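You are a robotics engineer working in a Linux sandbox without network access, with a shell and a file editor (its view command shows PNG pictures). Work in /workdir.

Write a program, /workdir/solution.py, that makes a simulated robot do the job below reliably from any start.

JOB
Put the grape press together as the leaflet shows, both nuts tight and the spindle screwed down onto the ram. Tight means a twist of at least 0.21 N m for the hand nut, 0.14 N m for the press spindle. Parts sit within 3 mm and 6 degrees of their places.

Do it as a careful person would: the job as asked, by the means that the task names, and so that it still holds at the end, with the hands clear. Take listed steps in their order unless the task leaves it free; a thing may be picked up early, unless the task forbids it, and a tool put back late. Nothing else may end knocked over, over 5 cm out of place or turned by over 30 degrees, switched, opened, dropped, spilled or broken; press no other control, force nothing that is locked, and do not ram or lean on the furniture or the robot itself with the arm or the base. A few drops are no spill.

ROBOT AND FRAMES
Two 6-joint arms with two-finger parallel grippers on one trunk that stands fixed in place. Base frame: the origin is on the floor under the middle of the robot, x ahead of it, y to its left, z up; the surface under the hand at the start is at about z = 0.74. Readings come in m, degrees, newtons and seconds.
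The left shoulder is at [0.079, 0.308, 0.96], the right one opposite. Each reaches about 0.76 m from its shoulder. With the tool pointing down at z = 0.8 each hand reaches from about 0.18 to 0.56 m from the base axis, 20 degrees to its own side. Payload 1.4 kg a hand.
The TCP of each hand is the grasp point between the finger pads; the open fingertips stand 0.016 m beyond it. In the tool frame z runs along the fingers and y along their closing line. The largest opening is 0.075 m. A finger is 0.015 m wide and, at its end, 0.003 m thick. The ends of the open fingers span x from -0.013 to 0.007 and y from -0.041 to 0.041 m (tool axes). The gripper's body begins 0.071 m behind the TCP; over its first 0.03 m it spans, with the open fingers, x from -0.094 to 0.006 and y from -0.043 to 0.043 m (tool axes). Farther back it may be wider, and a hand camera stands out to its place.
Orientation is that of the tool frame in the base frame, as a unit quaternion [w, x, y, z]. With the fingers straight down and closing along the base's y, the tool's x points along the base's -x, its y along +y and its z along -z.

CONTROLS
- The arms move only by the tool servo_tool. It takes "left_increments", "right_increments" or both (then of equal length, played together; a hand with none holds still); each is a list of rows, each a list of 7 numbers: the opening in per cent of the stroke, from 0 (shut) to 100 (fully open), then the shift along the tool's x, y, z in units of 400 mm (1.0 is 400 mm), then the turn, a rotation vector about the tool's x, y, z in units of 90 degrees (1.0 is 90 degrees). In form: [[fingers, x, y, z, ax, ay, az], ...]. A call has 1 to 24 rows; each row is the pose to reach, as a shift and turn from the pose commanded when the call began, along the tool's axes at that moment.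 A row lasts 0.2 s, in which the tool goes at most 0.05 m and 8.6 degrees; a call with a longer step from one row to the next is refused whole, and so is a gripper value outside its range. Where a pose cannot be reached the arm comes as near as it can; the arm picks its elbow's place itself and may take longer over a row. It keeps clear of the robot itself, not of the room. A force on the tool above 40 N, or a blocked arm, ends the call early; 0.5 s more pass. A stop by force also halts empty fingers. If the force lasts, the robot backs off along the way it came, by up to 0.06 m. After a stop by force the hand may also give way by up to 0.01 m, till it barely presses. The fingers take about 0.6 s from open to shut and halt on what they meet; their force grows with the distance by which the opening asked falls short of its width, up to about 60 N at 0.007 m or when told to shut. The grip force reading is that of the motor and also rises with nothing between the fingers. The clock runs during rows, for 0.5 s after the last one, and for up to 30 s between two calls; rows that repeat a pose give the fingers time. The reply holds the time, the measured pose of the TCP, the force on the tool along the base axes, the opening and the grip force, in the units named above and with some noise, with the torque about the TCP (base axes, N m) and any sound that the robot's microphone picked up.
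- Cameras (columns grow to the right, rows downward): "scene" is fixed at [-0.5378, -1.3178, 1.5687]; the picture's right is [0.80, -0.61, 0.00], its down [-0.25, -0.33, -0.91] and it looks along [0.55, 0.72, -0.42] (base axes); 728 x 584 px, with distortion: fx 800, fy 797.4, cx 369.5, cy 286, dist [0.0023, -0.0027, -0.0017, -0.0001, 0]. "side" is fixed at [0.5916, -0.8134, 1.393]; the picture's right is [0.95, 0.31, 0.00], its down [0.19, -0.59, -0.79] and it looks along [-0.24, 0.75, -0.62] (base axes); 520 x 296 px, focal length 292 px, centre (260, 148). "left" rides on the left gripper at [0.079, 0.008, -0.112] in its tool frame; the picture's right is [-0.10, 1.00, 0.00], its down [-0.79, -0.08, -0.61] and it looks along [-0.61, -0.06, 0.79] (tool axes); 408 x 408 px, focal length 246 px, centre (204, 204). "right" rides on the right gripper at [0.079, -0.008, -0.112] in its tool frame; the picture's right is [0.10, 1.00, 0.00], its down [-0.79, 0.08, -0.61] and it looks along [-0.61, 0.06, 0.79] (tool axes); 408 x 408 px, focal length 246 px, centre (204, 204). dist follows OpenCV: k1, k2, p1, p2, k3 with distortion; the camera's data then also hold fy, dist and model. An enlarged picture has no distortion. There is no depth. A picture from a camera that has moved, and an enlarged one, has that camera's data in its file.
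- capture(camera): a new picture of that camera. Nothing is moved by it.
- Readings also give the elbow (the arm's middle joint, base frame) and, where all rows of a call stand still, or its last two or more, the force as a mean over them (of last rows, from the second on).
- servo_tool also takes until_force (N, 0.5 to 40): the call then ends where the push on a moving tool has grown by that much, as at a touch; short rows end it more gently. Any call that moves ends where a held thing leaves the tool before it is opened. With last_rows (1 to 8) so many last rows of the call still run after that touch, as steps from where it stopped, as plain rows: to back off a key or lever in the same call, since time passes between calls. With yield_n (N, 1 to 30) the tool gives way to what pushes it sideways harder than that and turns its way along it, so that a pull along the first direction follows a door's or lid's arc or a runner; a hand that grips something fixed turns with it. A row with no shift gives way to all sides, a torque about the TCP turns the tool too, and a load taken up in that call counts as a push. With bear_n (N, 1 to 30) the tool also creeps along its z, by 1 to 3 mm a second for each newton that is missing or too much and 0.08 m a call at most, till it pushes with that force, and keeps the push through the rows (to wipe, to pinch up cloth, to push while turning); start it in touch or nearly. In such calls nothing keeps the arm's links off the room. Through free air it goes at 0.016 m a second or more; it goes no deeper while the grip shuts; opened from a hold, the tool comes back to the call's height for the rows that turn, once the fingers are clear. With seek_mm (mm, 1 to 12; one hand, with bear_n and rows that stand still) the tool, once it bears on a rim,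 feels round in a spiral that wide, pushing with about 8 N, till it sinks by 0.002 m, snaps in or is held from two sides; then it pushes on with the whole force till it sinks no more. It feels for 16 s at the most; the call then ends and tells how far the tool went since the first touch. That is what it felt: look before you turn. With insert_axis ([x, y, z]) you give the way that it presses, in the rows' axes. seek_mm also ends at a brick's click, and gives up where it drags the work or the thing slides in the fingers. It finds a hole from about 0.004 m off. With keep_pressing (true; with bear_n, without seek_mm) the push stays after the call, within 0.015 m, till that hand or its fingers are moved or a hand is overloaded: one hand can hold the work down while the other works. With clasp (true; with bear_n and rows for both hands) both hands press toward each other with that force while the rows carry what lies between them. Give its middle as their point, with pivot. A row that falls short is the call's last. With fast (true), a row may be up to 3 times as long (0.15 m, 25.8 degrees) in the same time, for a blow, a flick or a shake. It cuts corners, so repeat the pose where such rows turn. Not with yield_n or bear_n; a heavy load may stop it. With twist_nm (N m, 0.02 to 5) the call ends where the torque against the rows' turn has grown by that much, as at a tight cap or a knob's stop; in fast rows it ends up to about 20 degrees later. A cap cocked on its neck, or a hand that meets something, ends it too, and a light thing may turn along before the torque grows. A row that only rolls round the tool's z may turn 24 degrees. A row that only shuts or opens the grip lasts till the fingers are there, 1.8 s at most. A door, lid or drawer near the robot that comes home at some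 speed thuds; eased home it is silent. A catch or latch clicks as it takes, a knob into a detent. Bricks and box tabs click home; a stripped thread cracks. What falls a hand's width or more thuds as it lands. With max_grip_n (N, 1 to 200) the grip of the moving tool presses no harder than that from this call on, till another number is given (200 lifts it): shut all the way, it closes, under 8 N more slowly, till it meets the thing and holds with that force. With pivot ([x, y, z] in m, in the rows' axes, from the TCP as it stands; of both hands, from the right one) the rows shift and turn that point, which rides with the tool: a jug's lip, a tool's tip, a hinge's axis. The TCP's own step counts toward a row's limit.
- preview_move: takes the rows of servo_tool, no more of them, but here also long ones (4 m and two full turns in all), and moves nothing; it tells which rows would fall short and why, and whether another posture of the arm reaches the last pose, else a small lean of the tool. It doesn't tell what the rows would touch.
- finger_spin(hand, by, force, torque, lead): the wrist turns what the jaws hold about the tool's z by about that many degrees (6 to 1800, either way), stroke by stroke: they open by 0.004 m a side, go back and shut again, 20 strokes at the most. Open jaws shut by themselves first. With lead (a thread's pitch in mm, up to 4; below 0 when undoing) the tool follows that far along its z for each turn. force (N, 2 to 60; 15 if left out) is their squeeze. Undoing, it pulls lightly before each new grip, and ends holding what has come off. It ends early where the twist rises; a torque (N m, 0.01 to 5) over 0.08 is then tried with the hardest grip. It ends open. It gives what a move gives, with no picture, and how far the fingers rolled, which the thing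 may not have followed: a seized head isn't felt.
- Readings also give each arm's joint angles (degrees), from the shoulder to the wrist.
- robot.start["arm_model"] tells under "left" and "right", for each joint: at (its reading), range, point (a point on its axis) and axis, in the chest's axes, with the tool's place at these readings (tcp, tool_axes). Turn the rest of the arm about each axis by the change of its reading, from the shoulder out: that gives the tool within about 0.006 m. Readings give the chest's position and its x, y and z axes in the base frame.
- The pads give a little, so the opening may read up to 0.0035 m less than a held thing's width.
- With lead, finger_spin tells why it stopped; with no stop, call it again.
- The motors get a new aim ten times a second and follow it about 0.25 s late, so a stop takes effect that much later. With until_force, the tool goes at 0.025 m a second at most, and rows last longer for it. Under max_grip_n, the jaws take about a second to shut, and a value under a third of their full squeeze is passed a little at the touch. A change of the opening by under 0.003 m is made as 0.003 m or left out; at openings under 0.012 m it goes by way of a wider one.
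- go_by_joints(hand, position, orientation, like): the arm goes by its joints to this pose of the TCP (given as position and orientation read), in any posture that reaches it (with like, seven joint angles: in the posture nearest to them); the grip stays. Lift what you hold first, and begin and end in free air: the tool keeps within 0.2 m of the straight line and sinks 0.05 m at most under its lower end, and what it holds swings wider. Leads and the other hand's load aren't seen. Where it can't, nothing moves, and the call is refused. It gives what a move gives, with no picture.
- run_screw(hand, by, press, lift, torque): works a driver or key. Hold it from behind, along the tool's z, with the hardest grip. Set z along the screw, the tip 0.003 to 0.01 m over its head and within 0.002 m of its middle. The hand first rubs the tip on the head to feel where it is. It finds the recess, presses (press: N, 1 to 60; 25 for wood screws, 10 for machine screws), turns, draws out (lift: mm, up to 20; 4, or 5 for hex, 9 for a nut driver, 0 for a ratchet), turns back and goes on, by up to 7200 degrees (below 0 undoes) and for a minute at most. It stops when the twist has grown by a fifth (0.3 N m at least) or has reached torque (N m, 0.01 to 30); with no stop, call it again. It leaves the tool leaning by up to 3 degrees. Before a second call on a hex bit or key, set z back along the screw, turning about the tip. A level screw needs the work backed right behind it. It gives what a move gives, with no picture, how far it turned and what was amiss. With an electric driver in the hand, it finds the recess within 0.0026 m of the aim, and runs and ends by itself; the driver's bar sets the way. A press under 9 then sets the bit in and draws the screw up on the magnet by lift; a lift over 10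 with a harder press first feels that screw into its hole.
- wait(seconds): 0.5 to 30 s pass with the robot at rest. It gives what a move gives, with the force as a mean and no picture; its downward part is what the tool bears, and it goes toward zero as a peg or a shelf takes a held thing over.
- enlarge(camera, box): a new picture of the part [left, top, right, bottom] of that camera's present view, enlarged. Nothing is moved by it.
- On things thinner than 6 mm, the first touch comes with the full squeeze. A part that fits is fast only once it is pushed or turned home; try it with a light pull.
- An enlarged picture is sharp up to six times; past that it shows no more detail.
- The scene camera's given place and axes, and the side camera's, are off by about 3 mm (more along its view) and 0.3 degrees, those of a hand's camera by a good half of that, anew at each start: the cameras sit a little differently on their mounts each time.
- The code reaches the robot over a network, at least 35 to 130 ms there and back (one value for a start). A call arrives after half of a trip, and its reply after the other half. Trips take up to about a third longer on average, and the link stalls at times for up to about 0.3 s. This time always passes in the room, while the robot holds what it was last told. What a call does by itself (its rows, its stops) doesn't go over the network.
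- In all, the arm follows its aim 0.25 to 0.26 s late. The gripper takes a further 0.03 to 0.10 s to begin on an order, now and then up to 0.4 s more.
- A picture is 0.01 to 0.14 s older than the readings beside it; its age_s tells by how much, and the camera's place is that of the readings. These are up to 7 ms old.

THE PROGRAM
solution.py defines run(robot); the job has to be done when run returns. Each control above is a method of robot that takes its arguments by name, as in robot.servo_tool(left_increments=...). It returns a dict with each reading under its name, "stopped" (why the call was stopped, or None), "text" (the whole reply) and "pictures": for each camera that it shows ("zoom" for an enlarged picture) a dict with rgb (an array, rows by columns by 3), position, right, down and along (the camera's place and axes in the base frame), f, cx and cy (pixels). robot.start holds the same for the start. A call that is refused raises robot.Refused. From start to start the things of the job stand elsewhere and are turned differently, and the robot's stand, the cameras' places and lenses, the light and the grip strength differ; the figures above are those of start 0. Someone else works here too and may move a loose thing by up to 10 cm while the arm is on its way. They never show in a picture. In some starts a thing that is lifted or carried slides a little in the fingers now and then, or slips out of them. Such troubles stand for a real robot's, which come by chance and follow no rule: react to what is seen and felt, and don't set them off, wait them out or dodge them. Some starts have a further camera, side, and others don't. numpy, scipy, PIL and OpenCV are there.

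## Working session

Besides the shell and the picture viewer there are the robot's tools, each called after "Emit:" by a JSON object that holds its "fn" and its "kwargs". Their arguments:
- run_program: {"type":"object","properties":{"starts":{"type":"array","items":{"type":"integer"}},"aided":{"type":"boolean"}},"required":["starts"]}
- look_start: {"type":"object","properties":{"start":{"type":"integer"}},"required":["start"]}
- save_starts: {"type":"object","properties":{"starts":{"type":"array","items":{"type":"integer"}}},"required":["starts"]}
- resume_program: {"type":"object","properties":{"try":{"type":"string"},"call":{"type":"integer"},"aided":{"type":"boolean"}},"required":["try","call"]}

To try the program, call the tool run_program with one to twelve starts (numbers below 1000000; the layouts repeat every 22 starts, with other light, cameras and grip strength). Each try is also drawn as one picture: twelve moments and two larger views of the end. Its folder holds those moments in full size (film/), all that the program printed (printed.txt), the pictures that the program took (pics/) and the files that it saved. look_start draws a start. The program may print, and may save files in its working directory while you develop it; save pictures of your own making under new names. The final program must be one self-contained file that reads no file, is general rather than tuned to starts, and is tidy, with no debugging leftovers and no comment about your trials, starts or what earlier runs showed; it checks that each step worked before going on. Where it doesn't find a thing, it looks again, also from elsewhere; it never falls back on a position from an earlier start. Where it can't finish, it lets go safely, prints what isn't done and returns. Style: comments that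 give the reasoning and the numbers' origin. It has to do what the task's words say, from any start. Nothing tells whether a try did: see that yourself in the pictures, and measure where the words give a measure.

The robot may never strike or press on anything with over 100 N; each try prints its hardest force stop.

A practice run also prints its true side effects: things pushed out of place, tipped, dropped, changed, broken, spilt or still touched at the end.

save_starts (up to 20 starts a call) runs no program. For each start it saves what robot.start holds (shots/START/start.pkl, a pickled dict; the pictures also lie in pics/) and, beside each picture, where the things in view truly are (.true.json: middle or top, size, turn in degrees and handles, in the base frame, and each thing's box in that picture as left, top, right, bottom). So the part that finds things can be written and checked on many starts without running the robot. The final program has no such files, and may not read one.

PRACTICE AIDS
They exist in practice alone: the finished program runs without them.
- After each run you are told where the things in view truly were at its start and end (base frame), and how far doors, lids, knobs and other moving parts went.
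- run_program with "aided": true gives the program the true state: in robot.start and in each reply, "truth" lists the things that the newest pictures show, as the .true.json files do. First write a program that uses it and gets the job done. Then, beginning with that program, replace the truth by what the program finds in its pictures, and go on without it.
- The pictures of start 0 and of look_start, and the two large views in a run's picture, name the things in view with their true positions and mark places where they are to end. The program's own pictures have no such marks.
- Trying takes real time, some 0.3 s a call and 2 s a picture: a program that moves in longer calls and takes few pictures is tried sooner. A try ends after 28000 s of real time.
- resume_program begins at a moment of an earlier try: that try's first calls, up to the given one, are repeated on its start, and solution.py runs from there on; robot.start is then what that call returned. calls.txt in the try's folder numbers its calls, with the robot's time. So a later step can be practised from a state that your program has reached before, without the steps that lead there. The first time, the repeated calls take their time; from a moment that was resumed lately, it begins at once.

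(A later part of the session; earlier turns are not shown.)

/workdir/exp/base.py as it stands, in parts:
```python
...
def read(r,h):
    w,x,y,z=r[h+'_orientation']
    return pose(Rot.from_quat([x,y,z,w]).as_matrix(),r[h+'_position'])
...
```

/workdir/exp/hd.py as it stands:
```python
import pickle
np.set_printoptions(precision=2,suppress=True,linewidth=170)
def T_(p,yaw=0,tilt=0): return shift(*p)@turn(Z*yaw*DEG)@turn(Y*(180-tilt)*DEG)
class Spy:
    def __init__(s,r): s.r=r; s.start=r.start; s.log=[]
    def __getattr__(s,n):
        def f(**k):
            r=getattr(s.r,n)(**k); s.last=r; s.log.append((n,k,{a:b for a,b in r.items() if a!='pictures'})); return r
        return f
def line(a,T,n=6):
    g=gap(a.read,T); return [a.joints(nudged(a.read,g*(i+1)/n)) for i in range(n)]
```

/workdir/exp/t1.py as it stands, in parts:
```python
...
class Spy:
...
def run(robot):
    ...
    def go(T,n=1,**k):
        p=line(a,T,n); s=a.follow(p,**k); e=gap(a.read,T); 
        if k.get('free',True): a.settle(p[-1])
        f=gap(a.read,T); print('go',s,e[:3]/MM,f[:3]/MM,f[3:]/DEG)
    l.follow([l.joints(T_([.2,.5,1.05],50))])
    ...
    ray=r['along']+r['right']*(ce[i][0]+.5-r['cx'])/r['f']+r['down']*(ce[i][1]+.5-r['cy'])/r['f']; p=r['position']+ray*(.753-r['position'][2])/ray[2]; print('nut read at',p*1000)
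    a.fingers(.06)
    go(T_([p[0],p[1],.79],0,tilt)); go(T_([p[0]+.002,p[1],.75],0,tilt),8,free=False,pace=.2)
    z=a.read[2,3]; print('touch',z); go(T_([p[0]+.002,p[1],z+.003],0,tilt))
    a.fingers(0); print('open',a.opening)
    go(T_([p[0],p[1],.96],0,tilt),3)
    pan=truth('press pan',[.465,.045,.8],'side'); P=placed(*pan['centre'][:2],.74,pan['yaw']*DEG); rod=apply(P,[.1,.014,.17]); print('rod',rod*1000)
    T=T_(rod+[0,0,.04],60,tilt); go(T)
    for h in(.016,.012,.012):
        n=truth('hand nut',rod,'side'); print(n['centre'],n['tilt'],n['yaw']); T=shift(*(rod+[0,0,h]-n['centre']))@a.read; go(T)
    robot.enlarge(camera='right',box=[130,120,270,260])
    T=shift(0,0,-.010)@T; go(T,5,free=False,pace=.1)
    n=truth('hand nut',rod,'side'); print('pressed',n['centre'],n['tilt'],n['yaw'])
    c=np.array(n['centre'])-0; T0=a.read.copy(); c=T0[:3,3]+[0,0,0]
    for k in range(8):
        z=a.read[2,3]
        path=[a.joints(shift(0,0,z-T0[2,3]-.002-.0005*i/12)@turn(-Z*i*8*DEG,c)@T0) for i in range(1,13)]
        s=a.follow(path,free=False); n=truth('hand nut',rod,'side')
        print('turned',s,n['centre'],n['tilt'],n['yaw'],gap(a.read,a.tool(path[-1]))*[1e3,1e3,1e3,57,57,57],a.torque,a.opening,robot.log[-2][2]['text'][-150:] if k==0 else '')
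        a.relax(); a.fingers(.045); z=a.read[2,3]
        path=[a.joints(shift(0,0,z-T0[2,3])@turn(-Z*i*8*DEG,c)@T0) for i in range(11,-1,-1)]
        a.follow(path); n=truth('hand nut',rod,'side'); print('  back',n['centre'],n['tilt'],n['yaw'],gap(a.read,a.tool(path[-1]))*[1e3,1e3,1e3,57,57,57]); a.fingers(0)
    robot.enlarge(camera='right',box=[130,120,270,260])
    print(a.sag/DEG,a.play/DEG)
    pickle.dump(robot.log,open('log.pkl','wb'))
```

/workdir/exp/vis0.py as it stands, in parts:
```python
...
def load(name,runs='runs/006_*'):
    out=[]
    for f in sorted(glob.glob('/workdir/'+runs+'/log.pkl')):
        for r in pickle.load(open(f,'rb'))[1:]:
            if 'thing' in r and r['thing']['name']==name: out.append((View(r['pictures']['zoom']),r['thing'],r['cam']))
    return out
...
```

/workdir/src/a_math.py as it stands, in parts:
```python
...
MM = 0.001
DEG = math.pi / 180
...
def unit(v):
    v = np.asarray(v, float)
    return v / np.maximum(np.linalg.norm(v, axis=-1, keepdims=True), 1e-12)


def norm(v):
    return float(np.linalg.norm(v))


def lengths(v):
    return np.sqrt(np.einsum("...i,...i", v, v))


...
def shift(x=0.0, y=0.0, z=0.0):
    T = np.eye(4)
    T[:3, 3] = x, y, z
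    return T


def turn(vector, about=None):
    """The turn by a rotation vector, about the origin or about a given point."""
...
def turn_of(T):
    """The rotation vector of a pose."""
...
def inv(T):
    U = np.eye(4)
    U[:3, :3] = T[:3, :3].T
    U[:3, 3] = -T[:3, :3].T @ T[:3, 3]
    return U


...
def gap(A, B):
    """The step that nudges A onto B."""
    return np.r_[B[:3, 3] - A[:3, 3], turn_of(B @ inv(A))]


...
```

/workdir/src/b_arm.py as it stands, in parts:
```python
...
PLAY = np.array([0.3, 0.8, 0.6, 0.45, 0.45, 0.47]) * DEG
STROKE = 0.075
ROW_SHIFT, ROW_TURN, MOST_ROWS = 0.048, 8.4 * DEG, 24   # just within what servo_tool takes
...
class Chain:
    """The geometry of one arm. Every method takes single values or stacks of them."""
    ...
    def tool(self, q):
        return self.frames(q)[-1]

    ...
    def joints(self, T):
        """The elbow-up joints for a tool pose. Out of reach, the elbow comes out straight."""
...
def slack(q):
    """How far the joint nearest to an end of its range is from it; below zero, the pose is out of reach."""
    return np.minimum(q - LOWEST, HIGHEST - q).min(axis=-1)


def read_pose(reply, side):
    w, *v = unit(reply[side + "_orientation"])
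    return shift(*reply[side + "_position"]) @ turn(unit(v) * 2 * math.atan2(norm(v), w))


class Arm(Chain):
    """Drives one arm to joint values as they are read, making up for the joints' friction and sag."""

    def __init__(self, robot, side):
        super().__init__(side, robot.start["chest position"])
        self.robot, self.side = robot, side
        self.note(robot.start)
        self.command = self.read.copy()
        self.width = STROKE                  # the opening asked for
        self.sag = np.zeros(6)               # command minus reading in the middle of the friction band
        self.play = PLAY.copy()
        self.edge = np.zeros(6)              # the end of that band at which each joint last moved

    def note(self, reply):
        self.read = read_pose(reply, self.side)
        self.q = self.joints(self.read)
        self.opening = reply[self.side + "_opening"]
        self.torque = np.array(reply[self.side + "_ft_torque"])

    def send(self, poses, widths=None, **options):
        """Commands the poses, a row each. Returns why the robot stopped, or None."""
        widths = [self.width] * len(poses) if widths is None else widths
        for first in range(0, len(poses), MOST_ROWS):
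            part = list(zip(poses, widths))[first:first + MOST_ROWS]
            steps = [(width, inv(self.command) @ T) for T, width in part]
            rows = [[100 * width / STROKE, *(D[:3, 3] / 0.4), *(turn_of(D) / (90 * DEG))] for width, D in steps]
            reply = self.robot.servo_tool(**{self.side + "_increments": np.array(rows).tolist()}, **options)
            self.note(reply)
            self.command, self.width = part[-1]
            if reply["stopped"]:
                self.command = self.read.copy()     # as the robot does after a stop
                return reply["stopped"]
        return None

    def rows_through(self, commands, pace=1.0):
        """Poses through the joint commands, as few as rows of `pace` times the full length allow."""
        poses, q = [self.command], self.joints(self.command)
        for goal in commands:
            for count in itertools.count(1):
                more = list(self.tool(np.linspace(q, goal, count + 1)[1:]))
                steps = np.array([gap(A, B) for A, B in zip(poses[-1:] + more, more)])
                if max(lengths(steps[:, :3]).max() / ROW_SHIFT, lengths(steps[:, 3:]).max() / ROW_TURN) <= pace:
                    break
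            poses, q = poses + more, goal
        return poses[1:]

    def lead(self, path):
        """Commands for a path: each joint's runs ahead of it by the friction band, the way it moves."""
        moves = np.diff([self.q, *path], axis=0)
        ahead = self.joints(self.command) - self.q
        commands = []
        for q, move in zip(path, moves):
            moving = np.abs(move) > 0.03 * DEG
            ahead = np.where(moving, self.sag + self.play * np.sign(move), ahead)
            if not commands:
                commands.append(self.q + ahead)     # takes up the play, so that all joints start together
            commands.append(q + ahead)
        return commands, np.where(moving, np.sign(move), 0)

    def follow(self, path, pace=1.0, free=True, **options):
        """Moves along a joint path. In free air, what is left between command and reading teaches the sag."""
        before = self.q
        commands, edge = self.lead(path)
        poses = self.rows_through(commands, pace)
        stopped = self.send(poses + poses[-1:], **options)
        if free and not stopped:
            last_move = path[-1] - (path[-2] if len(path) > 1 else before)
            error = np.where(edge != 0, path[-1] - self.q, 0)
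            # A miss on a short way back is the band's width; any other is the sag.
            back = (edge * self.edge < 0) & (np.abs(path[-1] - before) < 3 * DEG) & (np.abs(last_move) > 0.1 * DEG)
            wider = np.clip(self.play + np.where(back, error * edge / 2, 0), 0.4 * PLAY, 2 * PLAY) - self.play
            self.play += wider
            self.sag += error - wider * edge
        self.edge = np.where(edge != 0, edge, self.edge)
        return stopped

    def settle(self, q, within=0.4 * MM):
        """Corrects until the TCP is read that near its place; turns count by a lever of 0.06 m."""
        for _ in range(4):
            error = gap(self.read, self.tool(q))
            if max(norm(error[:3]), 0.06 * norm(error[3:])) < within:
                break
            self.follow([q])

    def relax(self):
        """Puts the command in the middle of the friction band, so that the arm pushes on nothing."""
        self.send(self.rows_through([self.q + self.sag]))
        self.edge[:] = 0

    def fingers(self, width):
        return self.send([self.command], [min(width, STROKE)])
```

Emit:
{"fn": "run_program", "kwargs": {"starts": [0], "aided": true}}

```text
start 0: the program ran to its end; ended at 105 s after 115 calls; force stops 0; side effects: none; picture: runs/013_start0/film.png
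truly, at the start (base frame, m): press pan middle [0.465, 0.045, 0.825], turned -95.0 degrees; strainer dish middle [0.306, 0.262, 0.748], turned 113.0 degrees; basket half middle [0.606, 0.268, 0.782], turned 91.0 degrees; basket half middle [0.525, 0.382, 0.782], turned -82.0 degrees; brass staple middle [0.595, -0.315, 0.759], turned 69.0 degrees; spacer tube middle [0.31, 0.405, 0.812], turned -91.0 degrees; brass staple middle [0.5, -0.406, 0.759], turned -59.0 degrees; spacer tube middle [0.38, 0.404, 0.812], turned -91.0 degrees; press ram middle [0.425, -0.258, 0.79], turned -30.0 degrees; crossbar middle [0.26, -0.173, 0.751], turned 88.0 degrees; hand nut middle [0.432, -0.363, 0.749], turned -130.0 degrees; hand nut middle [0.32, -0.278, 0.749], turned -118.0 degrees; press spindle middle [0.426, -0.438, 0.757], turned 75.0 degrees; spacer holder middle [0.345, 0.405, 0.765], turned -91.0 degrees; press parts holder middle [0.545, -0.22, 0.76], turned -90.0 degrees
truly, at the end (base frame, m): press pan middle [0.465, 0.045, 0.825], turned -95.0 degrees; strainer dish middle [0.306, 0.262, 0.748], turned 113.0 degrees; basket half middle [0.606, 0.268, 0.782], turned 91.0 degrees; basket half middle [0.525, 0.382, 0.782], turned -82.0 degrees; brass staple middle [0.595, -0.315, 0.759], turned 69.0 degrees; spacer tube middle [0.31, 0.405, 0.812], turned -91.0 degrees; brass staple middle [0.5, -0.406, 0.759], turned -59.0 degrees; spacer tube middle [0.38, 0.404, 0.812], turned -91.0 degrees; press ram middle [0.425, -0.258, 0.79], turned -30.0 degrees; crossbar middle [0.26, -0.173, 0.751], turned 88.0 degrees; hand nut middle [0.432, -0.363, 0.749], turned -130.0 degrees; hand nut middle [0.32, -0.278, 0.749], turned -118.0 degrees; press spindle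 middle [0.426, -0.438, 0.757], turned 75.0 degrees; press parts holder middle [0.545, -0.22, 0.76], turned -90.0 degrees; spacer holder middle [0.345, 0.405, 0.765], turned -91.0 degrees
```

```bash
cd /workdir; cat > exp/an2.py <<'E'
exec(open('/workdir/src/a_math.py').read()+open('/workdir/src/b_arm.py').read())
import pickle,sys
np.set_printoptions(precision=2,suppress=True,linewidth=170,floatmode='fixed',sign=' ')
st=pickle.load(open('/workdir/shots/0/start.pkl','rb')); L=pickle.load(open(sys.argv[1],'rb'))
c=Chain('right',st['chest position']); C=read_pose(st,'right'); q0=c.joints(C); qc0=q0; t0=0
for i,(n,k,r) in enumerate(L):
    if n=='wait': k={"right_increments":[[0]*7]}
    if 'right_increments' not in k: continue
    row=np.array(k['right_increments'][-1]); C=C@shift(*row[1:4]*.4)@turn(row[4:]*90*DEG); M=read_pose(r,'right'); q=c.joints(M); qc=c.joints(C)
    if int(sys.argv[2])<=i<int(sys.argv[3]): print(i,n[0],len(k['right_increments']),'%.1f'%(r['time_s']-t0),'dq',((q-q0)/DEG)[1:4],'c-q',((qc-q)/DEG),(gap(M,C)[:3]/MM).round(1))
    q0=q; qc0=qc; t0=r['time_s']
E
python exp/an2.py runs/013_start0/log.pkl 1 7;python exp/an2.py runs/013_start0/log.pkl 39 77;python exp/an2.py runs/013_start0/log.pkl 77 83
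```

```text
1 s 4 3.0 dq [ -8.10  36.79 -43.21] c-q [ 0.28 -0.86  0.61 -0.13  0.41 -0.01] [-1.90 -0.10  1.00]
2 w 1 1.1 dq [ 0.00  0.02 -0.03] c-q [ 0.34 -0.86  0.59 -0.10  0.43  0.05] [-1.90  0.20  1.10]
3 w 1 1.1 dq [-0.01  0.04 -0.02] c-q [ 0.34 -0.85  0.55 -0.08  0.43  0.05] [-1.80  0.20  1.20]
4 s 1 0.8 dq [-0.00  0.00 -0.00] c-q [ 0.36 -0.85  0.55 -0.08  0.44  0.07] [-1.80  0.30  1.20]
5 s 3 1.2 dq [-0.02  0.02  0.00] c-q [ 0.36 -0.82  0.53 -0.08  0.43  0.07] [-1.70  0.30  1.20]
6 w 1 2.6 dq [-0.01  0.04 -0.02] c-q [ 0.38 -0.81  0.49 -0.05  0.44  0.09] [-1.60  0.40  1.30]
39 s 8 2.2 dq [ 46.80 -82.42  37.12] c-q [ 0.12  2.47 -3.49  1.16 -0.21 -0.63] [ 5.10  4.40 -3.80]
40 w 1 1.1 dq [ 0.28 -0.58  0.30] c-q [ 0.08  2.19 -2.91  0.86 -0.22 -0.67] [ 4.70  3.80 -4.20]
41 w 1 1.1 dq [ 0.02 -0.03  0.01] c-q [ 0.07  2.17 -2.88  0.85 -0.22 -0.68] [ 4.70  3.70 -4.20]
42 s 1 0.8 dq [ 0.03 -0.06  0.03] c-q [ 0.08  2.14 -2.82  0.82 -0.22 -0.67] [ 4.60  3.70 -4.20]
43 s 3 1.2 dq [ 0.03 -0.07  0.04] c-q [ 0.07  2.11 -2.75  0.78 -0.22 -0.68] [ 4.60  3.60 -4.30]
44 w 1 2.6 dq [ 0.02 -0.03  0.01] c-q [ 0.06  2.09 -2.71  0.77 -0.22 -0.69] [ 4.60  3.50 -4.30]
45 s 1 0.8 dq [ 0.52 -1.01  0.27] c-q [ 0.07  1.71 -2.30  0.96 -0.21 -0.54] [ 2.60  2.50 -3.30]
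46 s 1 0.8 dq [ 0.01 -0.26  0.24] c-q [ 0.16  1.85 -2.67  1.19 -0.19 -0.55] [ 2.40  3.20 -2.80]
47 s 1 0.8 dq [ 0.65 -1.41  0.77] c-q [ 0.10  1.36 -1.89  0.90 -0.20 -0.51] [ 1.50  2.10 -2.40]
48 s 1 0.8 dq [ 0.31 -0.88  0.57] c-q [ 0.11  1.21 -1.66  0.81 -0.20 -0.50] [ 1.10  2.00 -2.30]
49 s 1 0.8 dq [ 0.35 -0.85  0.50] c-q [ 0.09  1.05 -1.49  0.80 -0.20 -0.52] [ 0.70  1.60 -1.80]
50 s 1 0.8 dq [ 0.40 -1.10  0.70] c-q [ 0.11  0.83 -1.08  0.61 -0.20 -0.50] [ 0.20  1.50 -1.90]
51 s 1 0.8 dq [ 0.42 -1.25  0.83] c-q [ 0.10  0.61 -0.55  0.30 -0.20 -0.51] [ 0.00  1.20 -2.50]
52 s 1 0.8 dq [ 0.00  0.00  0.00] c-q [ 0.10  0.41  0.17 -0.22 -0.20 -0.51] [ 0.00  1.20 -4.00]
53 s 1 0.8 dq [-0.08  0.16 -0.09] c-q [ 0.10  0.30  0.70 -0.64 -0.20 -0.51] [ 0.10  1.30 -5.40]
54 s 1 0.8 dq [-0.16  0.43 -0.49] c-q [ 0.15  0.29  0.94 -0.64 -0.19 -0.47] [-0.80  1.30 -6.40]
55 s 1 0.8 dq [-0.03  0.29 -0.27] c-q [ 0.09  0.15  1.30 -0.86 -0.21 -0.54] [-0.70  0.70 -6.90]
56 s 1 0.9 dq [ 0.01  1.19 -0.74] c-q [ 0.13 -0.02  0.75 -0.60 -0.18 -0.47] [-0.40  1.30 -3.10]
57 s 1 0.8 dq [-0.15  0.33 -0.40] c-q [ 0.10 -0.02  1.04 -0.67 -0.19 -0.41] [-0.90  0.80 -4.40]
58 s 1 0.8 dq [-0.06  0.49 -0.20] c-q [ 0.08 -0.11  1.16 -0.93 -0.19 -0.41] [-0.20  1.00 -4.20]
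59 s 1 0.8 dq [-0.03  0.52 -0.49] c-q [ 0.10 -0.21  1.23 -0.89 -0.18 -0.40] [-0.60  0.90 -3.70]
60 s 1 0.8 dq [-0.15  1.14 -0.76] c-q [ 0.11 -0.19  0.67 -0.59 -0.18 -0.38] [-0.20  1.20 -1.40]
61 s 1 0.8 dq [ 0.09 -0.14  0.06] c-q [ 0.09  0.26 -0.15 -0.21 -0.18 -0.40] [ 0.80  1.60 -1.30]
62 s 1 0.8 dq [ 0.18 -0.42  0.26] c-q [ 0.03  0.63 -0.73 -0.02 -0.30 -0.34] [ 1.70  2.00 -1.70]
63 s 1 0.7 dq [ 0.52 -1.15  0.15] c-q [-0.04  0.68 -0.61  0.30 -0.21 -0.50] [ 0.70  0.30 -2.80]
64 s 1 0.9 dq [ 0.57 -1.01  0.46] c-q [-0.05  0.70 -0.66  0.33 -0.20 -0.40] [ 0.70  0.30 -2.70]
65 s 1 0.8 dq [ 0.74 -1.42  0.68] c-q [-0.13  0.57 -0.35  0.16 -0.31 -0.31] [ 0.60 -0.10 -3.00]
66 s 1 0.8 dq [ 0.43 -0.77  0.33] c-q [-0.22  0.76 -0.75  0.36 -0.33 -0.40] [ 1.30 -0.60 -2.90]
67 s 1 0.9 dq [ 0.82 -1.59  0.78] c-q [-0.27  0.61 -0.37  0.15 -0.34 -0.45] [ 1.30 -1.10 -3.30]
68 s 1 0.7 dq [-0.45  0.84 -0.50] c-q [-0.17  0.40  0.01  0.08 -0.32 -0.36] [ 0.10 -0.80 -3.30]
69 s 1 0.8 dq [-0.17  0.82 -0.30] c-q [-0.10 -0.07  0.35 -0.15 -0.31 -0.33] [-0.20 -0.30 -1.00]
70 s 1 0.8 dq [-0.04  0.90 -0.17] c-q [-0.02 -0.63  0.56 -0.49 -0.28 -0.21] [ 0.20  0.70  2.70]
71 s 1 0.8 dq [-0.31  0.99 -0.56] c-q [-0.07 -0.91  0.64 -0.42 -0.17 -0.16] [ 0.10 -0.20  4.50]
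72 s 1 0.8 dq [-0.99  2.04 -0.93] c-q [-0.00 -0.49 -0.37  0.05 -0.26 -0.08] [ 0.70  1.20  5.60]
73 s 1 0.8 dq [-0.53  0.98 -0.45] c-q [ 0.01 -0.50 -0.37  0.04 -0.25  0.04] [ 0.60  1.30  5.70]
74 s 1 0.8 dq [-0.60  1.16 -0.56] c-q [ 0.10 -0.44 -0.57  0.17 -0.23  0.12] [ 0.30  2.00  6.10]
75 s 1 0.8 dq [-0.47  0.74 -0.27] c-q [ 0.18 -0.50 -0.38  0.03 -0.21  0.21] [-0.10  2.60  5.70]
76 s 1 0.8 dq [ 0.01 -0.08  0.07] c-q [ 0.26 -1.02  0.61 -0.45 -0.19  0.28] [-1.50  2.50  5.40]
77 s 8 2.2 dq [-31.76  61.76 -46.09] c-q [-0.27 -0.67  0.72 -0.65 -0.40  0.35] [-0.80 -0.30  1.50]
78 w 1 1.1 dq [ 0.05 -0.10  0.17] c-q [-0.19 -0.72  0.82 -0.81 -0.53  0.35] [-0.40  0.60  1.50]
79 w 1 1.1 dq [-0.01  0.04 -0.04] c-q [-0.18 -0.71  0.78 -0.78 -0.55  0.25] [-0.30  0.60  1.60]
80 s 1 0.8 dq [-0.01  0.01 -0.00] c-q [-0.20 -0.70  0.77 -0.77 -0.56  0.23] [-0.30  0.50  1.60]
81 s 3 1.2 dq [-0.02  0.03 -0.01] c-q [-0.19 -0.68  0.74 -0.77 -0.56  0.24] [-0.20  0.50  1.60]
82 w 1 2.6 dq [-0.01  0.04 -0.03] c-q [-0.19 -0.67  0.70 -0.74 -0.56  0.24] [-0.10  0.50  1.70]
```

```bash
cd /workdir; python exp/an2.py runs/013_start0/log.pkl 7 39 | cut -c1-4,11-200
```

```text
7 s dq [-0.21  0.00 -0.01] c-q [ 0.23 -0.74  0.25  0.34  0.40  0.06] [-1.90 -0.20  1.90]
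8 s dq [-0.13  0.07  0.18] c-q [ 0.18 -0.75 -0.05  0.54  0.39  0.01] [-0.90 -0.40  3.20]
9 s dq [-0.30 -0.03  0.33] c-q [ 0.19 -0.58 -0.26  0.58  0.40  0.02] [-0.10 -0.30  3.40]
10 s dq [-0.13 -0.05  0.53] c-q [ 0.08 -0.59 -0.45  0.42  0.28 -0.08] [ 1.70 -0.40  4.30]
11 s dq [-0.11 -0.17  0.39] c-q [ 0.09 -0.60 -0.52  0.41  0.42  0.03] [ 2.20 -0.60  4.70]
12 s dq [-0.09 -0.16  0.25] c-q [ 0.07 -0.65 -0.61  0.53  0.42  0.01] [ 2.20 -0.70  5.20]
13 s dq [-0.08 -0.20  0.27] c-q [ 0.05 -0.70 -0.65  0.63  0.41 -0.01] [ 2.10 -0.80  5.60]
14 s dq [ 0.01 -0.01 -0.00] c-q [ 0.16 -0.58 -0.40  0.26  0.44  0.10] [ 2.00 -0.30  4.10]
15 s dq [ 0.02 -0.02 -0.00] c-q [ 0.14 -0.48 -0.13 -0.11  0.44  0.08] [ 1.90 -0.40  2.60]
16 s dq [ 0.01  0.02 -0.15] c-q [ 0.17 -0.36  0.09 -0.34  0.43  0.11] [ 1.40 -0.30  1.20]
17 s dq [ 0.02  0.02 -0.15] c-q [ 0.15 -0.24  0.31 -0.57  0.42  0.09] [ 0.90 -0.40 -0.20]
18 s dq [-0.06  0.09 -0.36] c-q [ 0.12 -0.04  0.47 -0.58  0.37 -0.05] [-0.20 -0.60 -1.70]
19 s dq [ 0.09  0.18 -0.51] c-q [ 0.09  0.01  0.53 -0.44  0.36  0.04] [-1.20 -0.70 -2.20]
20 s dq [-0.06  0.32 -0.49] c-q [ 0.25  0.21  0.44 -0.33  0.37  0.08] [-1.50  0.00 -2.70]
21 s dq [ 0.01  0.17 -0.30] c-q [ 0.22  0.35  0.50 -0.41  0.35  0.06] [-1.70 -0.10 -3.50]
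22 s dq [ 0.16  0.17 -0.33] c-q [ 0.30  0.33  0.56 -0.46  0.36  0.02] [-1.90  0.20 -3.70]
23 s dq [ 0.10 -0.01  0.02] c-q [ 0.20  0.56  0.25 -0.49  0.35  0.04] [-0.20 -0.10 -3.30]
24 s dq [ 0.37 -0.01 -0.14] c-q [ 0.16  0.52 -0.06 -0.37  0.36  0.00] [ 1.20 -0.20 -1.80]
25 s dq [ 0.45 -0.10  0.01] c-q [ 0.08  0.39 -0.28 -0.38  0.26 -0.07] [ 2.80 -0.20 -0.30]
26 s dq [ 0.22 -0.03  0.04] c-q [ 0.06  0.50 -0.58 -0.43  0.27 -0.10] [ 4.60 -0.20  0.50]
27 s dq [ 0.30 -0.32  0.02] c-q [-0.03  0.52 -0.58 -0.45  0.25 -0.18] [ 4.70 -0.60  0.40]
28 s dq [ 0.24 -0.23 -0.00] c-q [ 0.01  0.61 -0.67 -0.45  0.26 -0.15] [ 5.10 -0.40  0.40]
29 s dq [ 0.11 -0.11 -0.00] c-q [-0.07  0.82 -0.88 -0.45  0.24 -0.22] [ 6.10 -0.70  0.40]
30 s dq [ 0.00 -0.00  0.00] c-q [-0.09  0.49 -0.55 -0.45  0.23 -0.24] [ 4.60 -0.90  0.40]
31 s dq [-0.01  0.01 -0.00] c-q [ 0.00  0.17 -0.23 -0.45  0.25 -0.15] [ 3.10 -0.60  0.40]
32 s dq [-0.01  0.01 -0.00] c-q [ 0.11 -0.14  0.08 -0.44  0.28 -0.04] [ 1.60 -0.20  0.40]
33 s dq [-0.11  0.01 -0.02] c-q [-0.02 -0.36  0.39 -0.42  0.24 -0.17] [ 0.00 -0.90  0.00]
34 s dq [-0.10  0.24 -0.03] c-q [-0.02 -0.59  0.47 -0.38  0.25 -0.18] [-0.30 -1.00  0.60]
35 s dq [-0.53  0.34 -0.04] c-q [ 0.06 -0.39  0.45 -0.34  0.25 -0.09] [-0.70 -0.60 -0.20]
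36 s dq [-0.48  0.54 -0.06] c-q [ 0.11 -0.24  0.23 -0.26  0.26 -0.04] [ 0.10 -0.30  0.10]
37 s dq [-0.23  0.07 -0.07] c-q [ 0.08 -0.34  0.48 -0.18  0.37  0.03] [-1.60 -0.80 -0.60]
38 s dq [-0.24  0.37 -0.02] c-q [ 0.11 -0.44  0.43 -0.14  0.38  0.05] [-1.30 -0.70  0.00]
```

```bash
cd /workdir; cat > exp/t2.py <<'E'
from scipy.spatial.transform import Rotation as Rot
def run(robot):
    robot=Spy(robot)
    a=Arm(robot,'right'); l=Arm(robot,'left')
    l.follow([l.joints(T_([.2,.5,1.05],50))])
    T=T_([.47,-.056,.95],60,15); out={}
    def gbj(T):
        x,y,z,w=Rot.from_matrix(T[:3,:3]).as_quat(); t=robot.last['time_s']
        r=robot.go_by_joints(hand='right',position=T[:3,3].tolist(),orientation=[w,x,y,z]); a.note(r); a.command=T.copy()
    def show(tag):
        out.setdefault(tag,[]).append(np.r_[(a.joints(a.command)-a.q)/DEG,gap(a.read,a.command)[:3]/MM,robot.last['time_s']])
    d=unit([.41,.244,0])
    gbj(T); show('g0')
    for s in [-1]*9+[1]*9: gbj(shift(*d*s*.002)@a.command); show('gbj')
    for s in [-1]*9+[1]*9: a.send([shift(*d*s*.002)@a.command]); show('s1')
    for s in [-1]*9+[1]*9: a.send([shift(*d*s*.002*(i+1)/5)@a.command for i in range(5)]); show('s5')
    for s in [-1]*7+[1]*7:
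        q=a.joints(shift(*d*s*.002)@a.command); P=PLAY*[1,1,-1,1,1,1]
        a.send([a.tool(q+P*A) for A in(1.4,1.4,-1.3,-1.3,1.15,1.15,-1,-1,.85,.85,-.7,-.7,.55,.55,0)]); show('dith')
    pickle.dump((out,robot.log),open('log.pkl','wb'))
E
cat src/a_math.py src/b_arm.py exp/hd.py exp/t2.py > solution.py
```

```text
(no output)
```

Emit:
{"fn": "run_program", "kwargs": {"starts": [0], "aided": true}}

```text
start 0: the program ran to its end; ended at 112 s after 70 calls; force stops 0; side effects: none; picture: runs/014_start0/film.png
truly, at the start (base frame, m): press pan middle [0.465, 0.045, 0.825], turned -95.0 degrees; strainer dish middle [0.306, 0.262, 0.748], turned 113.0 degrees; basket half middle [0.606, 0.268, 0.782], turned 91.0 degrees; basket half middle [0.525, 0.382, 0.782], turned -82.0 degrees; brass staple middle [0.595, -0.315, 0.759], turned 69.0 degrees; spacer tube middle [0.31, 0.405, 0.812], turned -91.0 degrees; brass staple middle [0.5, -0.406, 0.759], turned -59.0 degrees; spacer tube middle [0.38, 0.404, 0.812], turned -91.0 degrees; press ram middle [0.425, -0.258, 0.79], turned -30.0 degrees; crossbar middle [0.26, -0.173, 0.751], turned 88.0 degrees; hand nut middle [0.432, -0.363, 0.749], turned -130.0 degrees; hand nut middle [0.32, -0.278, 0.749], turned -118.0 degrees; press spindle middle [0.426, -0.438, 0.757], turned 75.0 degrees; spacer holder middle [0.345, 0.405, 0.765], turned -91.0 degrees; press parts holder middle [0.545, -0.22, 0.76], turned -90.0 degrees
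truly, at the end (base frame, m): press pan middle [0.465, 0.045, 0.825], turned -95.0 degrees; strainer dish middle [0.306, 0.262, 0.748], turned 113.0 degrees; basket half middle [0.606, 0.268, 0.782], turned 91.0 degrees; basket half middle [0.525, 0.382, 0.782], turned -82.0 degrees; brass staple middle [0.595, -0.315, 0.759], turned 69.0 degrees; spacer tube middle [0.31, 0.405, 0.812], turned -91.0 degrees; brass staple middle [0.5, -0.406, 0.759], turned -59.0 degrees; spacer tube middle [0.38, 0.404, 0.812], turned -91.0 degrees; press ram middle [0.425, -0.258, 0.79], turned -30.0 degrees; crossbar middle [0.26, -0.173, 0.751], turned 88.0 degrees; hand nut middle [0.432, -0.363, 0.749], turned -130.0 degrees; hand nut middle [0.32, -0.278, 0.749], turned -118.0 degrees; press spindle middle [0.426, -0.438, 0.757], turned 75.0 degrees; press parts holder middle [0.545, -0.22, 0.76], turned -90.0 degrees; press leaflet middle [0.732, -0.046, 0.873], turned -101.0 degrees; spacer holder middle [0.345, 0.405, 0.765], turned -91.0 degrees
```

```bash
cd /workdir; python - <<'E'
import pickle,glob,numpy as np
np.set_printoptions(precision=2,suppress=True,linewidth=200,floatmode='fixed',sign=' ')
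o,L=pickle.load(open(sorted(glob.glob('runs/*/log.pkl'))[-1],'rb'))
for k,v in o.items():
    v=np.array(v); print(k,np.diff(v[:,-1]).mean() if len(v)>1 else ''); print(v[:,[1,2,3,6,7,8]].T)
E
```

```text
g0 
[[ 0.89]
 [-0.05]
 [-0.85]
 [ 1.60]
 [ 4.90]
 [-6.60]]
gbj 0.8058823529411764
[[ 0.44 -0.46 -0.92 -1.28 -0.99 -1.14 -0.99 -0.97 -1.09 -0.46  0.00  0.59  0.66  0.67  0.62  0.52  0.49  0.47]
 [ 0.16  0.67  0.39  1.07  0.74  0.87  0.61  0.59  0.78 -0.30 -0.50 -0.46 -0.59 -0.68 -0.50 -0.32 -0.29 -0.22]
 [-0.14 -0.44 -0.28 -0.72 -0.56 -0.66 -0.55 -0.43 -0.62 -0.17  0.05  0.22  0.27  0.35  0.22  0.14  0.15  0.09]
 [-1.42 -1.34 -1.06 -1.17 -0.89 -0.91 -0.63 -0.95 -0.97  0.75  0.77 -0.21  0.01 -0.07 -0.16 -0.34 -0.32 -0.30]
 [ 2.78  1.95  2.13  1.41  1.69  1.66  1.94  1.52  1.79  2.62  2.14  1.76  1.79  1.81  1.73  1.55  1.28  1.20]
 [-4.20  0.70  5.50  5.30  4.50  5.00  5.00  4.90  4.90  5.00  2.30 -2.50 -2.50 -2.20 -2.60 -2.70 -2.60 -2.80]]
s1 0.7999999999999998
[[-0.24 -0.74 -0.93 -1.23 -1.37 -1.32 -1.46 -1.38 -0.98 -0.53  0.03  0.34  0.67  0.92  0.68  0.53  0.77  0.66]
 [ 1.04  0.85  0.42  1.10  1.26  1.34  1.55  1.41  0.77 -0.00 -0.11  0.12 -0.45 -0.91 -0.68 -0.12 -0.62 -0.56]
 [-0.46 -0.69 -0.42 -0.80 -0.81 -0.95 -1.01 -0.95 -0.59 -0.38 -0.04 -0.00  0.24  0.45  0.35 -0.06  0.31  0.25]
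 [-1.82 -0.34 -0.16 -0.67 -0.99 -1.01 -1.33 -1.25 -0.37  1.25 -0.13 -1.11  0.01  0.63  0.14 -0.04 -0.32 -0.10]
 [ 0.38  1.15  1.53  1.01  0.49  0.96  0.54  0.72  0.59  1.52  1.44  1.16  0.99  1.21  1.43  1.35  1.98  1.70]
 [-2.80  2.10  5.50  4.80  5.10  4.30  4.40  4.40  4.10  4.20  0.30 -3.20 -3.20 -3.10 -2.30 -3.60 -3.30 -2.70]]
s5 1.6
[[ 0.01 -0.64 -1.22 -1.26 -1.10 -1.06 -0.60 -1.14 -0.99 -0.19  0.21  0.44  0.55  1.14  0.81  0.60  0.78  1.16]
 [ 0.66  0.81  1.20  0.99  1.12  0.94 -0.15  0.96  0.81 -0.46 -0.09 -0.34 -0.06 -1.16 -0.84 -0.38 -0.79 -1.49]
 [-0.32 -0.63 -0.66 -0.66 -0.94 -0.81 -0.07 -0.63 -0.75 -0.05 -0.01  0.24 -0.02  0.49  0.36  0.12  0.48  0.79]
 [-1.02 -0.24 -1.16 -0.67 -0.39 -0.01  0.47 -0.75 -0.07  1.25 -0.03 -0.11  0.01  1.43  0.34  0.26  0.28  1.10]
 [ 0.18  0.65  0.03  0.51  1.39  0.76  1.24  0.32  1.09  1.82  0.74  0.46  0.59  1.31  1.83  0.95  0.68  1.00]
 [-3.00  1.50  4.30  5.50  3.70  4.10  5.30  4.50  4.00  3.60 -1.20 -1.90 -4.00 -3.70 -2.60 -3.00 -2.70 -2.60]]
dith 3.630769230769231
[[-0.07 -0.36 -0.22 -0.00 -0.44 -0.31 -0.25 -0.10 -0.23 -0.02 -0.00 -0.20 -0.03  0.21]
 [-0.21  1.02  0.08 -0.36  0.28  1.07  0.15  0.12  0.11 -0.18  0.04 -0.31 -0.32  0.03]
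 [-0.09 -0.78 -0.44  0.24 -0.30 -0.77 -0.25 -0.26 -0.12 -0.05  0.07  0.27  0.11 -0.23]
 [ 0.48 -0.04  1.34  0.53  0.11 -0.51  0.77  0.49  0.21  0.23 -0.16 -0.44  0.38  1.30]
 [ 1.28 -0.05  0.93 -0.49  0.69 -0.04 -0.16  0.46 -0.01  1.31 -0.57  0.65  0.48 -0.50]
 [ 1.50 -1.60  1.50  1.60  2.20 -2.30  1.30  0.30  1.30  1.00 -0.20  2.90  1.70 -1.70]]
```

```bash
cd /workdir; python - <<'E'
s=open('src/b_arm.py').read()
i=s.index('class Arm(Chain):')
s=s[:i]+'''class Arm(Chain):
    """Drives one arm to joint values as they are read, making up for the joints' friction and sag.

    A joint stays put while its command lies within a band round it, and trails at that band's end when
    it moves. The band's middle (sag) and half width (play) are learnt as the arm works.
    """

    def __init__(self, robot, side):
        super().__init__(side, robot.start["chest position"])
        self.robot, self.side = robot, side
        self.note(robot.start)
        self.command = self.read.copy()
        self.width = STROKE                  # the opening asked for
        self.band = np.c_[np.zeros(6), PLAY]
        self.band_doubt = np.tile(np.diag([0.3 * DEG, 0.2 * DEG]) ** 2, (6, 1, 1))

    def note(self, reply):
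        self.read = read_pose(reply, self.side)
        self.q = self.joints(self.read)
        self.angles = list(reply[self.side + "_joint angles"])
        self.opening = reply[self.side + "_opening"]
        self.torque = np.array(reply[self.side + "_ft_torque"])

    def send(self, poses, widths=None, **options):
        """Commands the poses, a row each. Returns why the robot stopped, or None."""
        plan = list(zip(poses, widths or [self.width] * len(poses)))
        for first in range(0, len(plan), MOST_ROWS):
            part = plan[first:first + MOST_ROWS]
            steps = [(inv(self.command) @ T, width) for T, width in part]
            rows = [[100 * width / STROKE, *(D[:3, 3] / 0.4), *(turn_of(D) / (90 * DEG))] for D, width in steps]
            reply = self.robot.servo_tool(**{self.side + "_increments": np.array(rows).tolist()}, **options)
            self.note(reply)
            self.command, self.width = part[-1]
            if reply["stopped"]:
                self.command = self.read.copy()     # as the robot does after a stop
                return reply["stopped"]
        return None

    def rows_through(self, commands, pace=1.0):
        """Poses through the joint commands, as few as rows of `pace` times the full length allow."""
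        poses, q = [self.command], self.joints(self.command)
        for goal in commands:
            for count in itertools.count(1):
                more = list(self.tool(np.linspace(q, goal, count + 1)[1:]))
                steps = np.array([gap(A, B) for A, B in zip(poses[-1:] + more, more)])
                if max(lengths(steps[:, :3]).max() / ROW_SHIFT, lengths(steps[:, 3:]).max() / ROW_TURN) <= pace:
                    break
            poses, q = poses + more, goal
        return poses[1:]

    def lead(self, path):
        """Commands for a joint path, each at the end of the band toward which its joint moves."""
        sag, play = self.band.T
        ahead = np.clip(self.joints(self.command) - self.q, sag - play, sag + play)
        commands, last = [], self.q
        for q in path:
            moving = np.abs(q - last) > 0.04 * DEG
            ahead = np.where(moving, sag + play * np.sign(q - last), ahead)
            if not commands:
                commands.append(self.q + ahead)     # takes up the play, so that all joints start together
            last = np.where(moving, q, last)
            commands.append(last + ahead)
        return commands

    def follow(self, path, pace=1.0, **options):
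        """Moves along a joint path. Returns why the robot stopped, or None."""
        before = self.q
        poses = self.rows_through(self.lead(path), pace)
        stopped = self.send(poses + poses[-1:], **options)
        far = min(1.0, norm(self.q - before) / (60 * DEG))
        self.band_doubt += far * np.diag([0.2 * DEG, 0.08 * DEG]) ** 2
        return stopped

    def load_changed(self):
        self.band_doubt[1:4, 0, 0] += (0.5 * DEG) ** 2

    def jump(self, command):
        """A short step by joints: unlike rows it is exact, and doesn't build on the last command."""
        T = self.tool(command)
        half = turn_of(T) / 2
        quaternion = [math.cos(norm(half)), *(unit(half) * math.sin(norm(half))).tolist()]
        try:
            self.note(self.robot.go_by_joints(hand=self.side, position=T[:3, 3].tolist(), orientation=quaternion,
                                              like=self.angles))
            self.command = T
        except self.robot.Refused:
            self.send(self.rows_through([command]))

    def settle(self, q, within=0.5 * MM, tip=(0, 0, 0), tries=6):
        """Corrects in free air until `tip` (tool frame) is read that near its place, sideways.

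        Height counts half as much, and a turn by a lever of 0.04 m.
        """
        goal = self.tool(q) @ shift(*tip)
        for _ in range(tries):
            error = gap(self.read @ shift(*tip), goal)
            if max(norm(error[:2]), abs(error[2]) / 2, 0.04 * norm(error[3:])) < within:
                break
            before, command = self.q, self.lead([q])[-1]
            self.jump(command)
            way = np.sign(q - before) * (np.abs(q - before) > 0.04 * DEG)
            for k in np.flatnonzero(way):
                # A joint that didn't stir has its band's end a little farther still.
                stuck = (self.q[k] - before[k]) * way[k] < 0.03 * DEG
                ahead = command[k] - self.q[k] + stuck * way[k] * 0.08 * DEG
                h, P = np.array([1, way[k]]), self.band_doubt[k] + np.diag([0.05 * DEG, 0.01 * DEG]) ** 2
                gain = P @ h / (h @ P @ h + (0.1 * DEG) ** 2)
                self.band[k] += gain * (ahead - h @ self.band[k])
                self.band_doubt[k] = P - np.outer(gain, h @ P)
            self.band[:, 1] = np.clip(self.band[:, 1], 0.3 * PLAY, 3 * PLAY)

    def relax(self):
        """Puts the command in the middle of the friction band, so that the arm pushes on nothing."""
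        self.send(self.rows_through([self.q + self.band[:, 0]]))

    def fingers(self, width):
        return self.send([self.command], [min(width, STROKE)])
'''
open('src/b_arm.py','w').write(s)
s=open('exp/t1.py').read()
s=s[s.index('def run(robot)'):]
s=s.replace('''        p=line(a,T,n); s=a.follow(p,**k); e=gap(a.read,T); 
        if k.get('free',True): a.settle(p[-1])
        f=gap(a.read,T); print('go',s,e[:3]/MM,f[:3]/MM,f[3:]/DEG)''','''        free=k.pop('free',True); p=line(a,T,n); s=a.follow(p,**k); e=gap(a.read,T); n=len(robot.log)
        if free: a.settle(p[-1])
        f=gap(a.read,T); say('go',s,e[:3]/MM,len(robot.log)-n,f[:3]/MM,f[3:]/DEG)''')
s=s.replace("T=shift(0,0,-.010)@T; go(T,5,free=False,pace=.1)","T=shift(0,0,-.021)@T; go(T,7,free=False,pace=.1)")
s=s.replace("(.016,.012,.012)","(.016,.012)")
s=s.replace("print(","say(").replace("robot.log[-2][2]['text'][-150:] if k==0 else ''","").replace('range(8):','range(10):')
open('exp/t1.py','w').write(s)
h=open('exp/hd.py').read().replace("s.log=[]","s.log=[]; s.Refused=r.Refused")+"def say(*a): print(*a,file=open('say.txt','a'))\n"
open('exp/hd.py','w').write(h)
E
cat src/a_math.py src/b_arm.py exp/hd.py exp/t1.py > solution.py; python -c "import solution"
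```

```text
(no output)
```

Emit:
{"fn": "run_program", "kwargs": {"starts": [0], "aided": true}}

```text
start 0: the program crashed; ended at 142 s after 115 calls; force stops 0; side effects: none; picture: runs/015_start0/film.png
truly, at the start (base frame, m): press pan middle [0.465, 0.045, 0.825], turned -95.0 degrees; strainer dish middle [0.306, 0.262, 0.748], turned 113.0 degrees; basket half middle [0.606, 0.268, 0.782], turned 91.0 degrees; basket half middle [0.525, 0.382, 0.782], turned -82.0 degrees; brass staple middle [0.595, -0.315, 0.759], turned 69.0 degrees; spacer tube middle [0.31, 0.405, 0.812], turned -91.0 degrees; brass staple middle [0.5, -0.406, 0.759], turned -59.0 degrees; spacer tube middle [0.38, 0.404, 0.812], turned -91.0 degrees; press ram middle [0.425, -0.258, 0.79], turned -30.0 degrees; crossbar middle [0.26, -0.173, 0.751], turned 88.0 degrees; hand nut middle [0.432, -0.363, 0.749], turned -130.0 degrees; hand nut middle [0.32, -0.278, 0.749], turned -118.0 degrees; press spindle middle [0.426, -0.438, 0.757], turned 75.0 degrees; spacer holder middle [0.345, 0.405, 0.765], turned -91.0 degrees; press parts holder middle [0.545, -0.22, 0.76], turned -90.0 degrees
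truly, at the end (base frame, m): press pan middle [0.465, 0.045, 0.825], turned -95.0 degrees; strainer dish middle [0.306, 0.262, 0.748], turned 113.0 degrees; basket half middle [0.606, 0.268, 0.782], turned 91.0 degrees; basket half middle [0.525, 0.382, 0.782], turned -82.0 degrees; brass staple middle [0.595, -0.315, 0.759], turned 69.0 degrees; spacer tube middle [0.31, 0.405, 0.812], turned -91.0 degrees; brass staple middle [0.5, -0.406, 0.759], turned -59.0 degrees; spacer tube middle [0.38, 0.404, 0.812], turned -91.0 degrees; press ram middle [0.425, -0.258, 0.79], turned -30.0 degrees; crossbar middle [0.26, -0.173, 0.751], turned 88.0 degrees; hand nut middle [0.432, -0.363, 0.749], turned -130.0 degrees; hand nut middle [0.471, -0.056, 0.902], turned -82.0 degrees; press spindle middle [0.426, -0.438, 0.757], turned 75.0 degrees; press parts holder middle [0.545, -0.22, 0.76], turned -90.0 degrees; press leaflet middle [0.732, -0.046, 0.873], turned -101.0 degrees; spacer holder middle [0.345, 0.405, 0.765], turned -91.0 degrees
Traceback (most recent call last):
  File "solution.py", line 381, in run
    say(a.sag/DEG,a.play/DEG)
        ^^^^^
AttributeError: 'Arm' object has no attribute 'sag'
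```

```bash
cd /workdir; cat $(ls -d runs/* | tail -1)/say.txt
```

```text
go None [-2.7 -0.4 -0.9] 1 [ 0.2  0.2 -0.2] [ 0.01  0.17 -0.11]
nut read at [ 310.93 -281.69  753.  ]
go None [2.23 2.11 1.5 ] 3 [-0.17  0.11 -0.2 ] [ 0.24  0.06 -0.08]
go None [ 3.63  0.41 -4.6 ] 0 [ 3.63  0.41 -4.6 ] [ 0.11 -0.64  0.01]
touch 0.7546
go None [0.83 0.01 0.2 ] 6 [ 0.53 -0.69  0.4 ] [ 0.04 -0.07 -0.34]
open 0.0308
go None [0.83 1.21 0.8 ] 1 [0.33 0.31 0.1 ] [0.08 0.06 0.24]
rod [470.23 -55.84 910.  ]
go None [ 1.63  1.36 -0.3 ] 2 [ 0.03 -0.04  0.4 ] [ 0.17 -0.06  0.26]
[0.471, -0.046, 0.939] 2 -59.0
go None [ 0.13 -1.34  2.8 ] 6 [-1.27 -2.24 -2.7 ] [-0.14  0.46 -0.01]
[0.471, -0.054, 0.929] 2 -59.0
go None [0.43 1.36 2.4 ] 6 [ 0.13 -0.14 -0.3 ] [ 0.06 -0.11  0.05]
go None [-0.57  0.96 -2.7 ] 0 [-0.57  0.96 -2.7 ] [ 0.06  0.16 -0.08]
pressed [0.471, -0.056, 0.904] 0 -58.0
turned None [0.471, -0.056, 0.904] 0 -150.0 [ 3.4  -6.1  -2.2   0.34  0.34 -2.17] [-0.89  0.45  0.07] 0.0309
  back [0.471, -0.056, 0.904] 0 -149.0 [-1.7   0.6  -0.8   0.13  0.48 -0.09]
turned None [0.471, -0.056, 0.904] 0 117.0 [ 2.5  -5.7  -2.6   0.72  0.49 -1.85] [-0.8   0.23  0.08] 0.0309
  back [0.471, -0.056, 0.904] 0 118.0 [-1.1  -0.1  -2.    0.03  0.15  0.12]
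turned None [0.471, -0.056, 0.903] 0 24.0 [ 2.5  -5.1  -3.2   0.2   0.78 -1.82] [-0.68  0.32  0.05] 0.0309
  back [0.471, -0.056, 0.903] 0 24.0 [-0.9   0.4   0.1  -0.17  0.29  0.02]
turned None [0.471, -0.056, 0.903] 0 -70.0 [ 3.   -5.9  -2.7  -0.02  0.48 -1.85] [-0.58  0.36  0.04] 0.0309
  back [0.471, -0.056, 0.903] 0 -70.0 [-0.   -0.8  -0.2  -0.11  0.22 -0.14]
turned None [0.471, -0.056, 0.903] 0 -167.0 [ 2.6  -5.   -2.1  -0.01  0.61 -1.61] [-0.48  0.44  0.05] 0.0306
  back [0.471, -0.056, 0.903] 0 -167.0 [-1.3  -0.1  -0.9  -0.17  0.29  0.02]
turned None [0.471, -0.056, 0.902] 0 98.0 [ 2.7  -5.4  -3.1   0.16  0.3  -1.82] [-0.59  0.37  0.09] 0.0302
  back [0.471, -0.056, 0.902] 0 98.0 [-1.3  -0.   -0.1  -0.13  0.45  0.04]
turned None [0.471, -0.056, 0.902] 0 6.0 [ 2.2  -5.3  -2.9   0.48  0.22 -1.63] [-0.58  0.31  0.08] 0.03
  back [0.471, -0.056, 0.902] 0 5.0 [-1.4  -0.5  -1.8  -0.32  0.37 -0.2 ]
turned None [0.471, -0.056, 0.902] 0 -82.0 [ 3.3  -5.7  -3.3  -0.08  0.53 -1.25] [-0.08 -0.01  0.07] 0.0296
  back [0.471, -0.056, 0.902] 0 -81.0 [-0.2   0.5  -1.5   0.03  0.15  0.12]
turned None [0.471, -0.056, 0.902] 0 -82.0 [-0.4  -1.2  -1.6  -0.12  0.11 -0.16] [0.02 0.03 0.  ] 0.0
  back [0.471, -0.056, 0.902] 0 -82.0 [-1.4  -0.2  -1.7   0.03  0.15  0.12]
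turned None [0.471, -0.056, 0.902] 0 -82.0 [-0.4  -0.7  -1.8  -0.18  0.25 -0.29] [0.02 0.02 0.02] 0.0
  back [0.471, -0.056, 0.902] 0 -82.0 [-1.4   0.2  -1.    0.02  0.13  0.27]
```

```bash
cd /workdir; df -h /workdir | tail -1; cat > exp/t3.py <<'E'
def view(a,head,rad,z,tilt):
    h=head*a.sign*DEG
    return a.joints(shift(a.base[0]+rad*math.cos(h),a.base[1]+rad*math.sin(h),z)@turn(Z*h)@turn(Y*(180-tilt)*DEG))
VIEWS=[(-25,.22,1.0,0),(-62,.24,1.0,3),(-45,.38,1.05,22),(-8,.38,1.05,22),(30,.38,1.05,22),(25,.22,1.0,0)]
def run(robot):
    robot=Spy(robot); A=[Arm(robot,s) for s in('left','right')]; out=[]
    def park(a): a.follow([view(a,50,.2,1.02,10)])
    for a in A:
        a.width=.01; a.follow([a.joints(shift(0,0,max(0,1.0-a.read[2,3]))@a.read)]); park(a)
    for a in A:
        for v in VIEWS:
            a.follow([view(a,*v)]); r=robot.capture(camera=a.side); pic=r['pictures'][a.side]
            big=np.vstack([np.hstack([robot.enlarge(camera=a.side,box=[x,y,x+136,y+136])['pictures']['zoom']['rgb'] for x in(0,136,272)]) for y in(0,136)])
            pic=dict(pic); pic['rgb']=cv2.imencode('.png',pic['rgb'])[1]
            out.append(dict(side=a.side,pic=pic,big=cv2.imencode('.png',big)[1],q=a.q,opening=a.opening,truth=r['truth']))
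        park(a)
    pickle.dump((robot.start,out),open('survey.pkl','wb'))
E
cat src/a_math.py src/b_arm.py exp/hd.py exp/t3.py > solution.py; python - <<'E'
from solution import *
c=Chain('left',[0,0,.96])
for v in VIEWS+[(50,.2,1.02,10)]: print(view(c,*v)/DEG, slack(view(c,*v))/DEG)
E
```

```text
/dev/vda        252G  1.8G   80G   3% /
[-25.    -1.67 101.7   79.97  -0.    -0.  ] 6.030090320425446
[-62.    -0.05  99.65  77.39   0.     0.  ] 8.606348094899824
[-45.    15.34  71.19  71.46  -0.    -0.  ] 14.536038495826535
[-8.   15.34 71.19 71.46  0.    0.  ] 14.536038495826535
[30.   15.34 71.19 71.46  0.   -0.  ] 14.536038495826535
[ 25.    -1.67 101.7   79.97   0.     0.  ] 6.030090320425446
[ 50.   -14.46 107.1   77.36   0.     0.  ] 8.640986097403294
```

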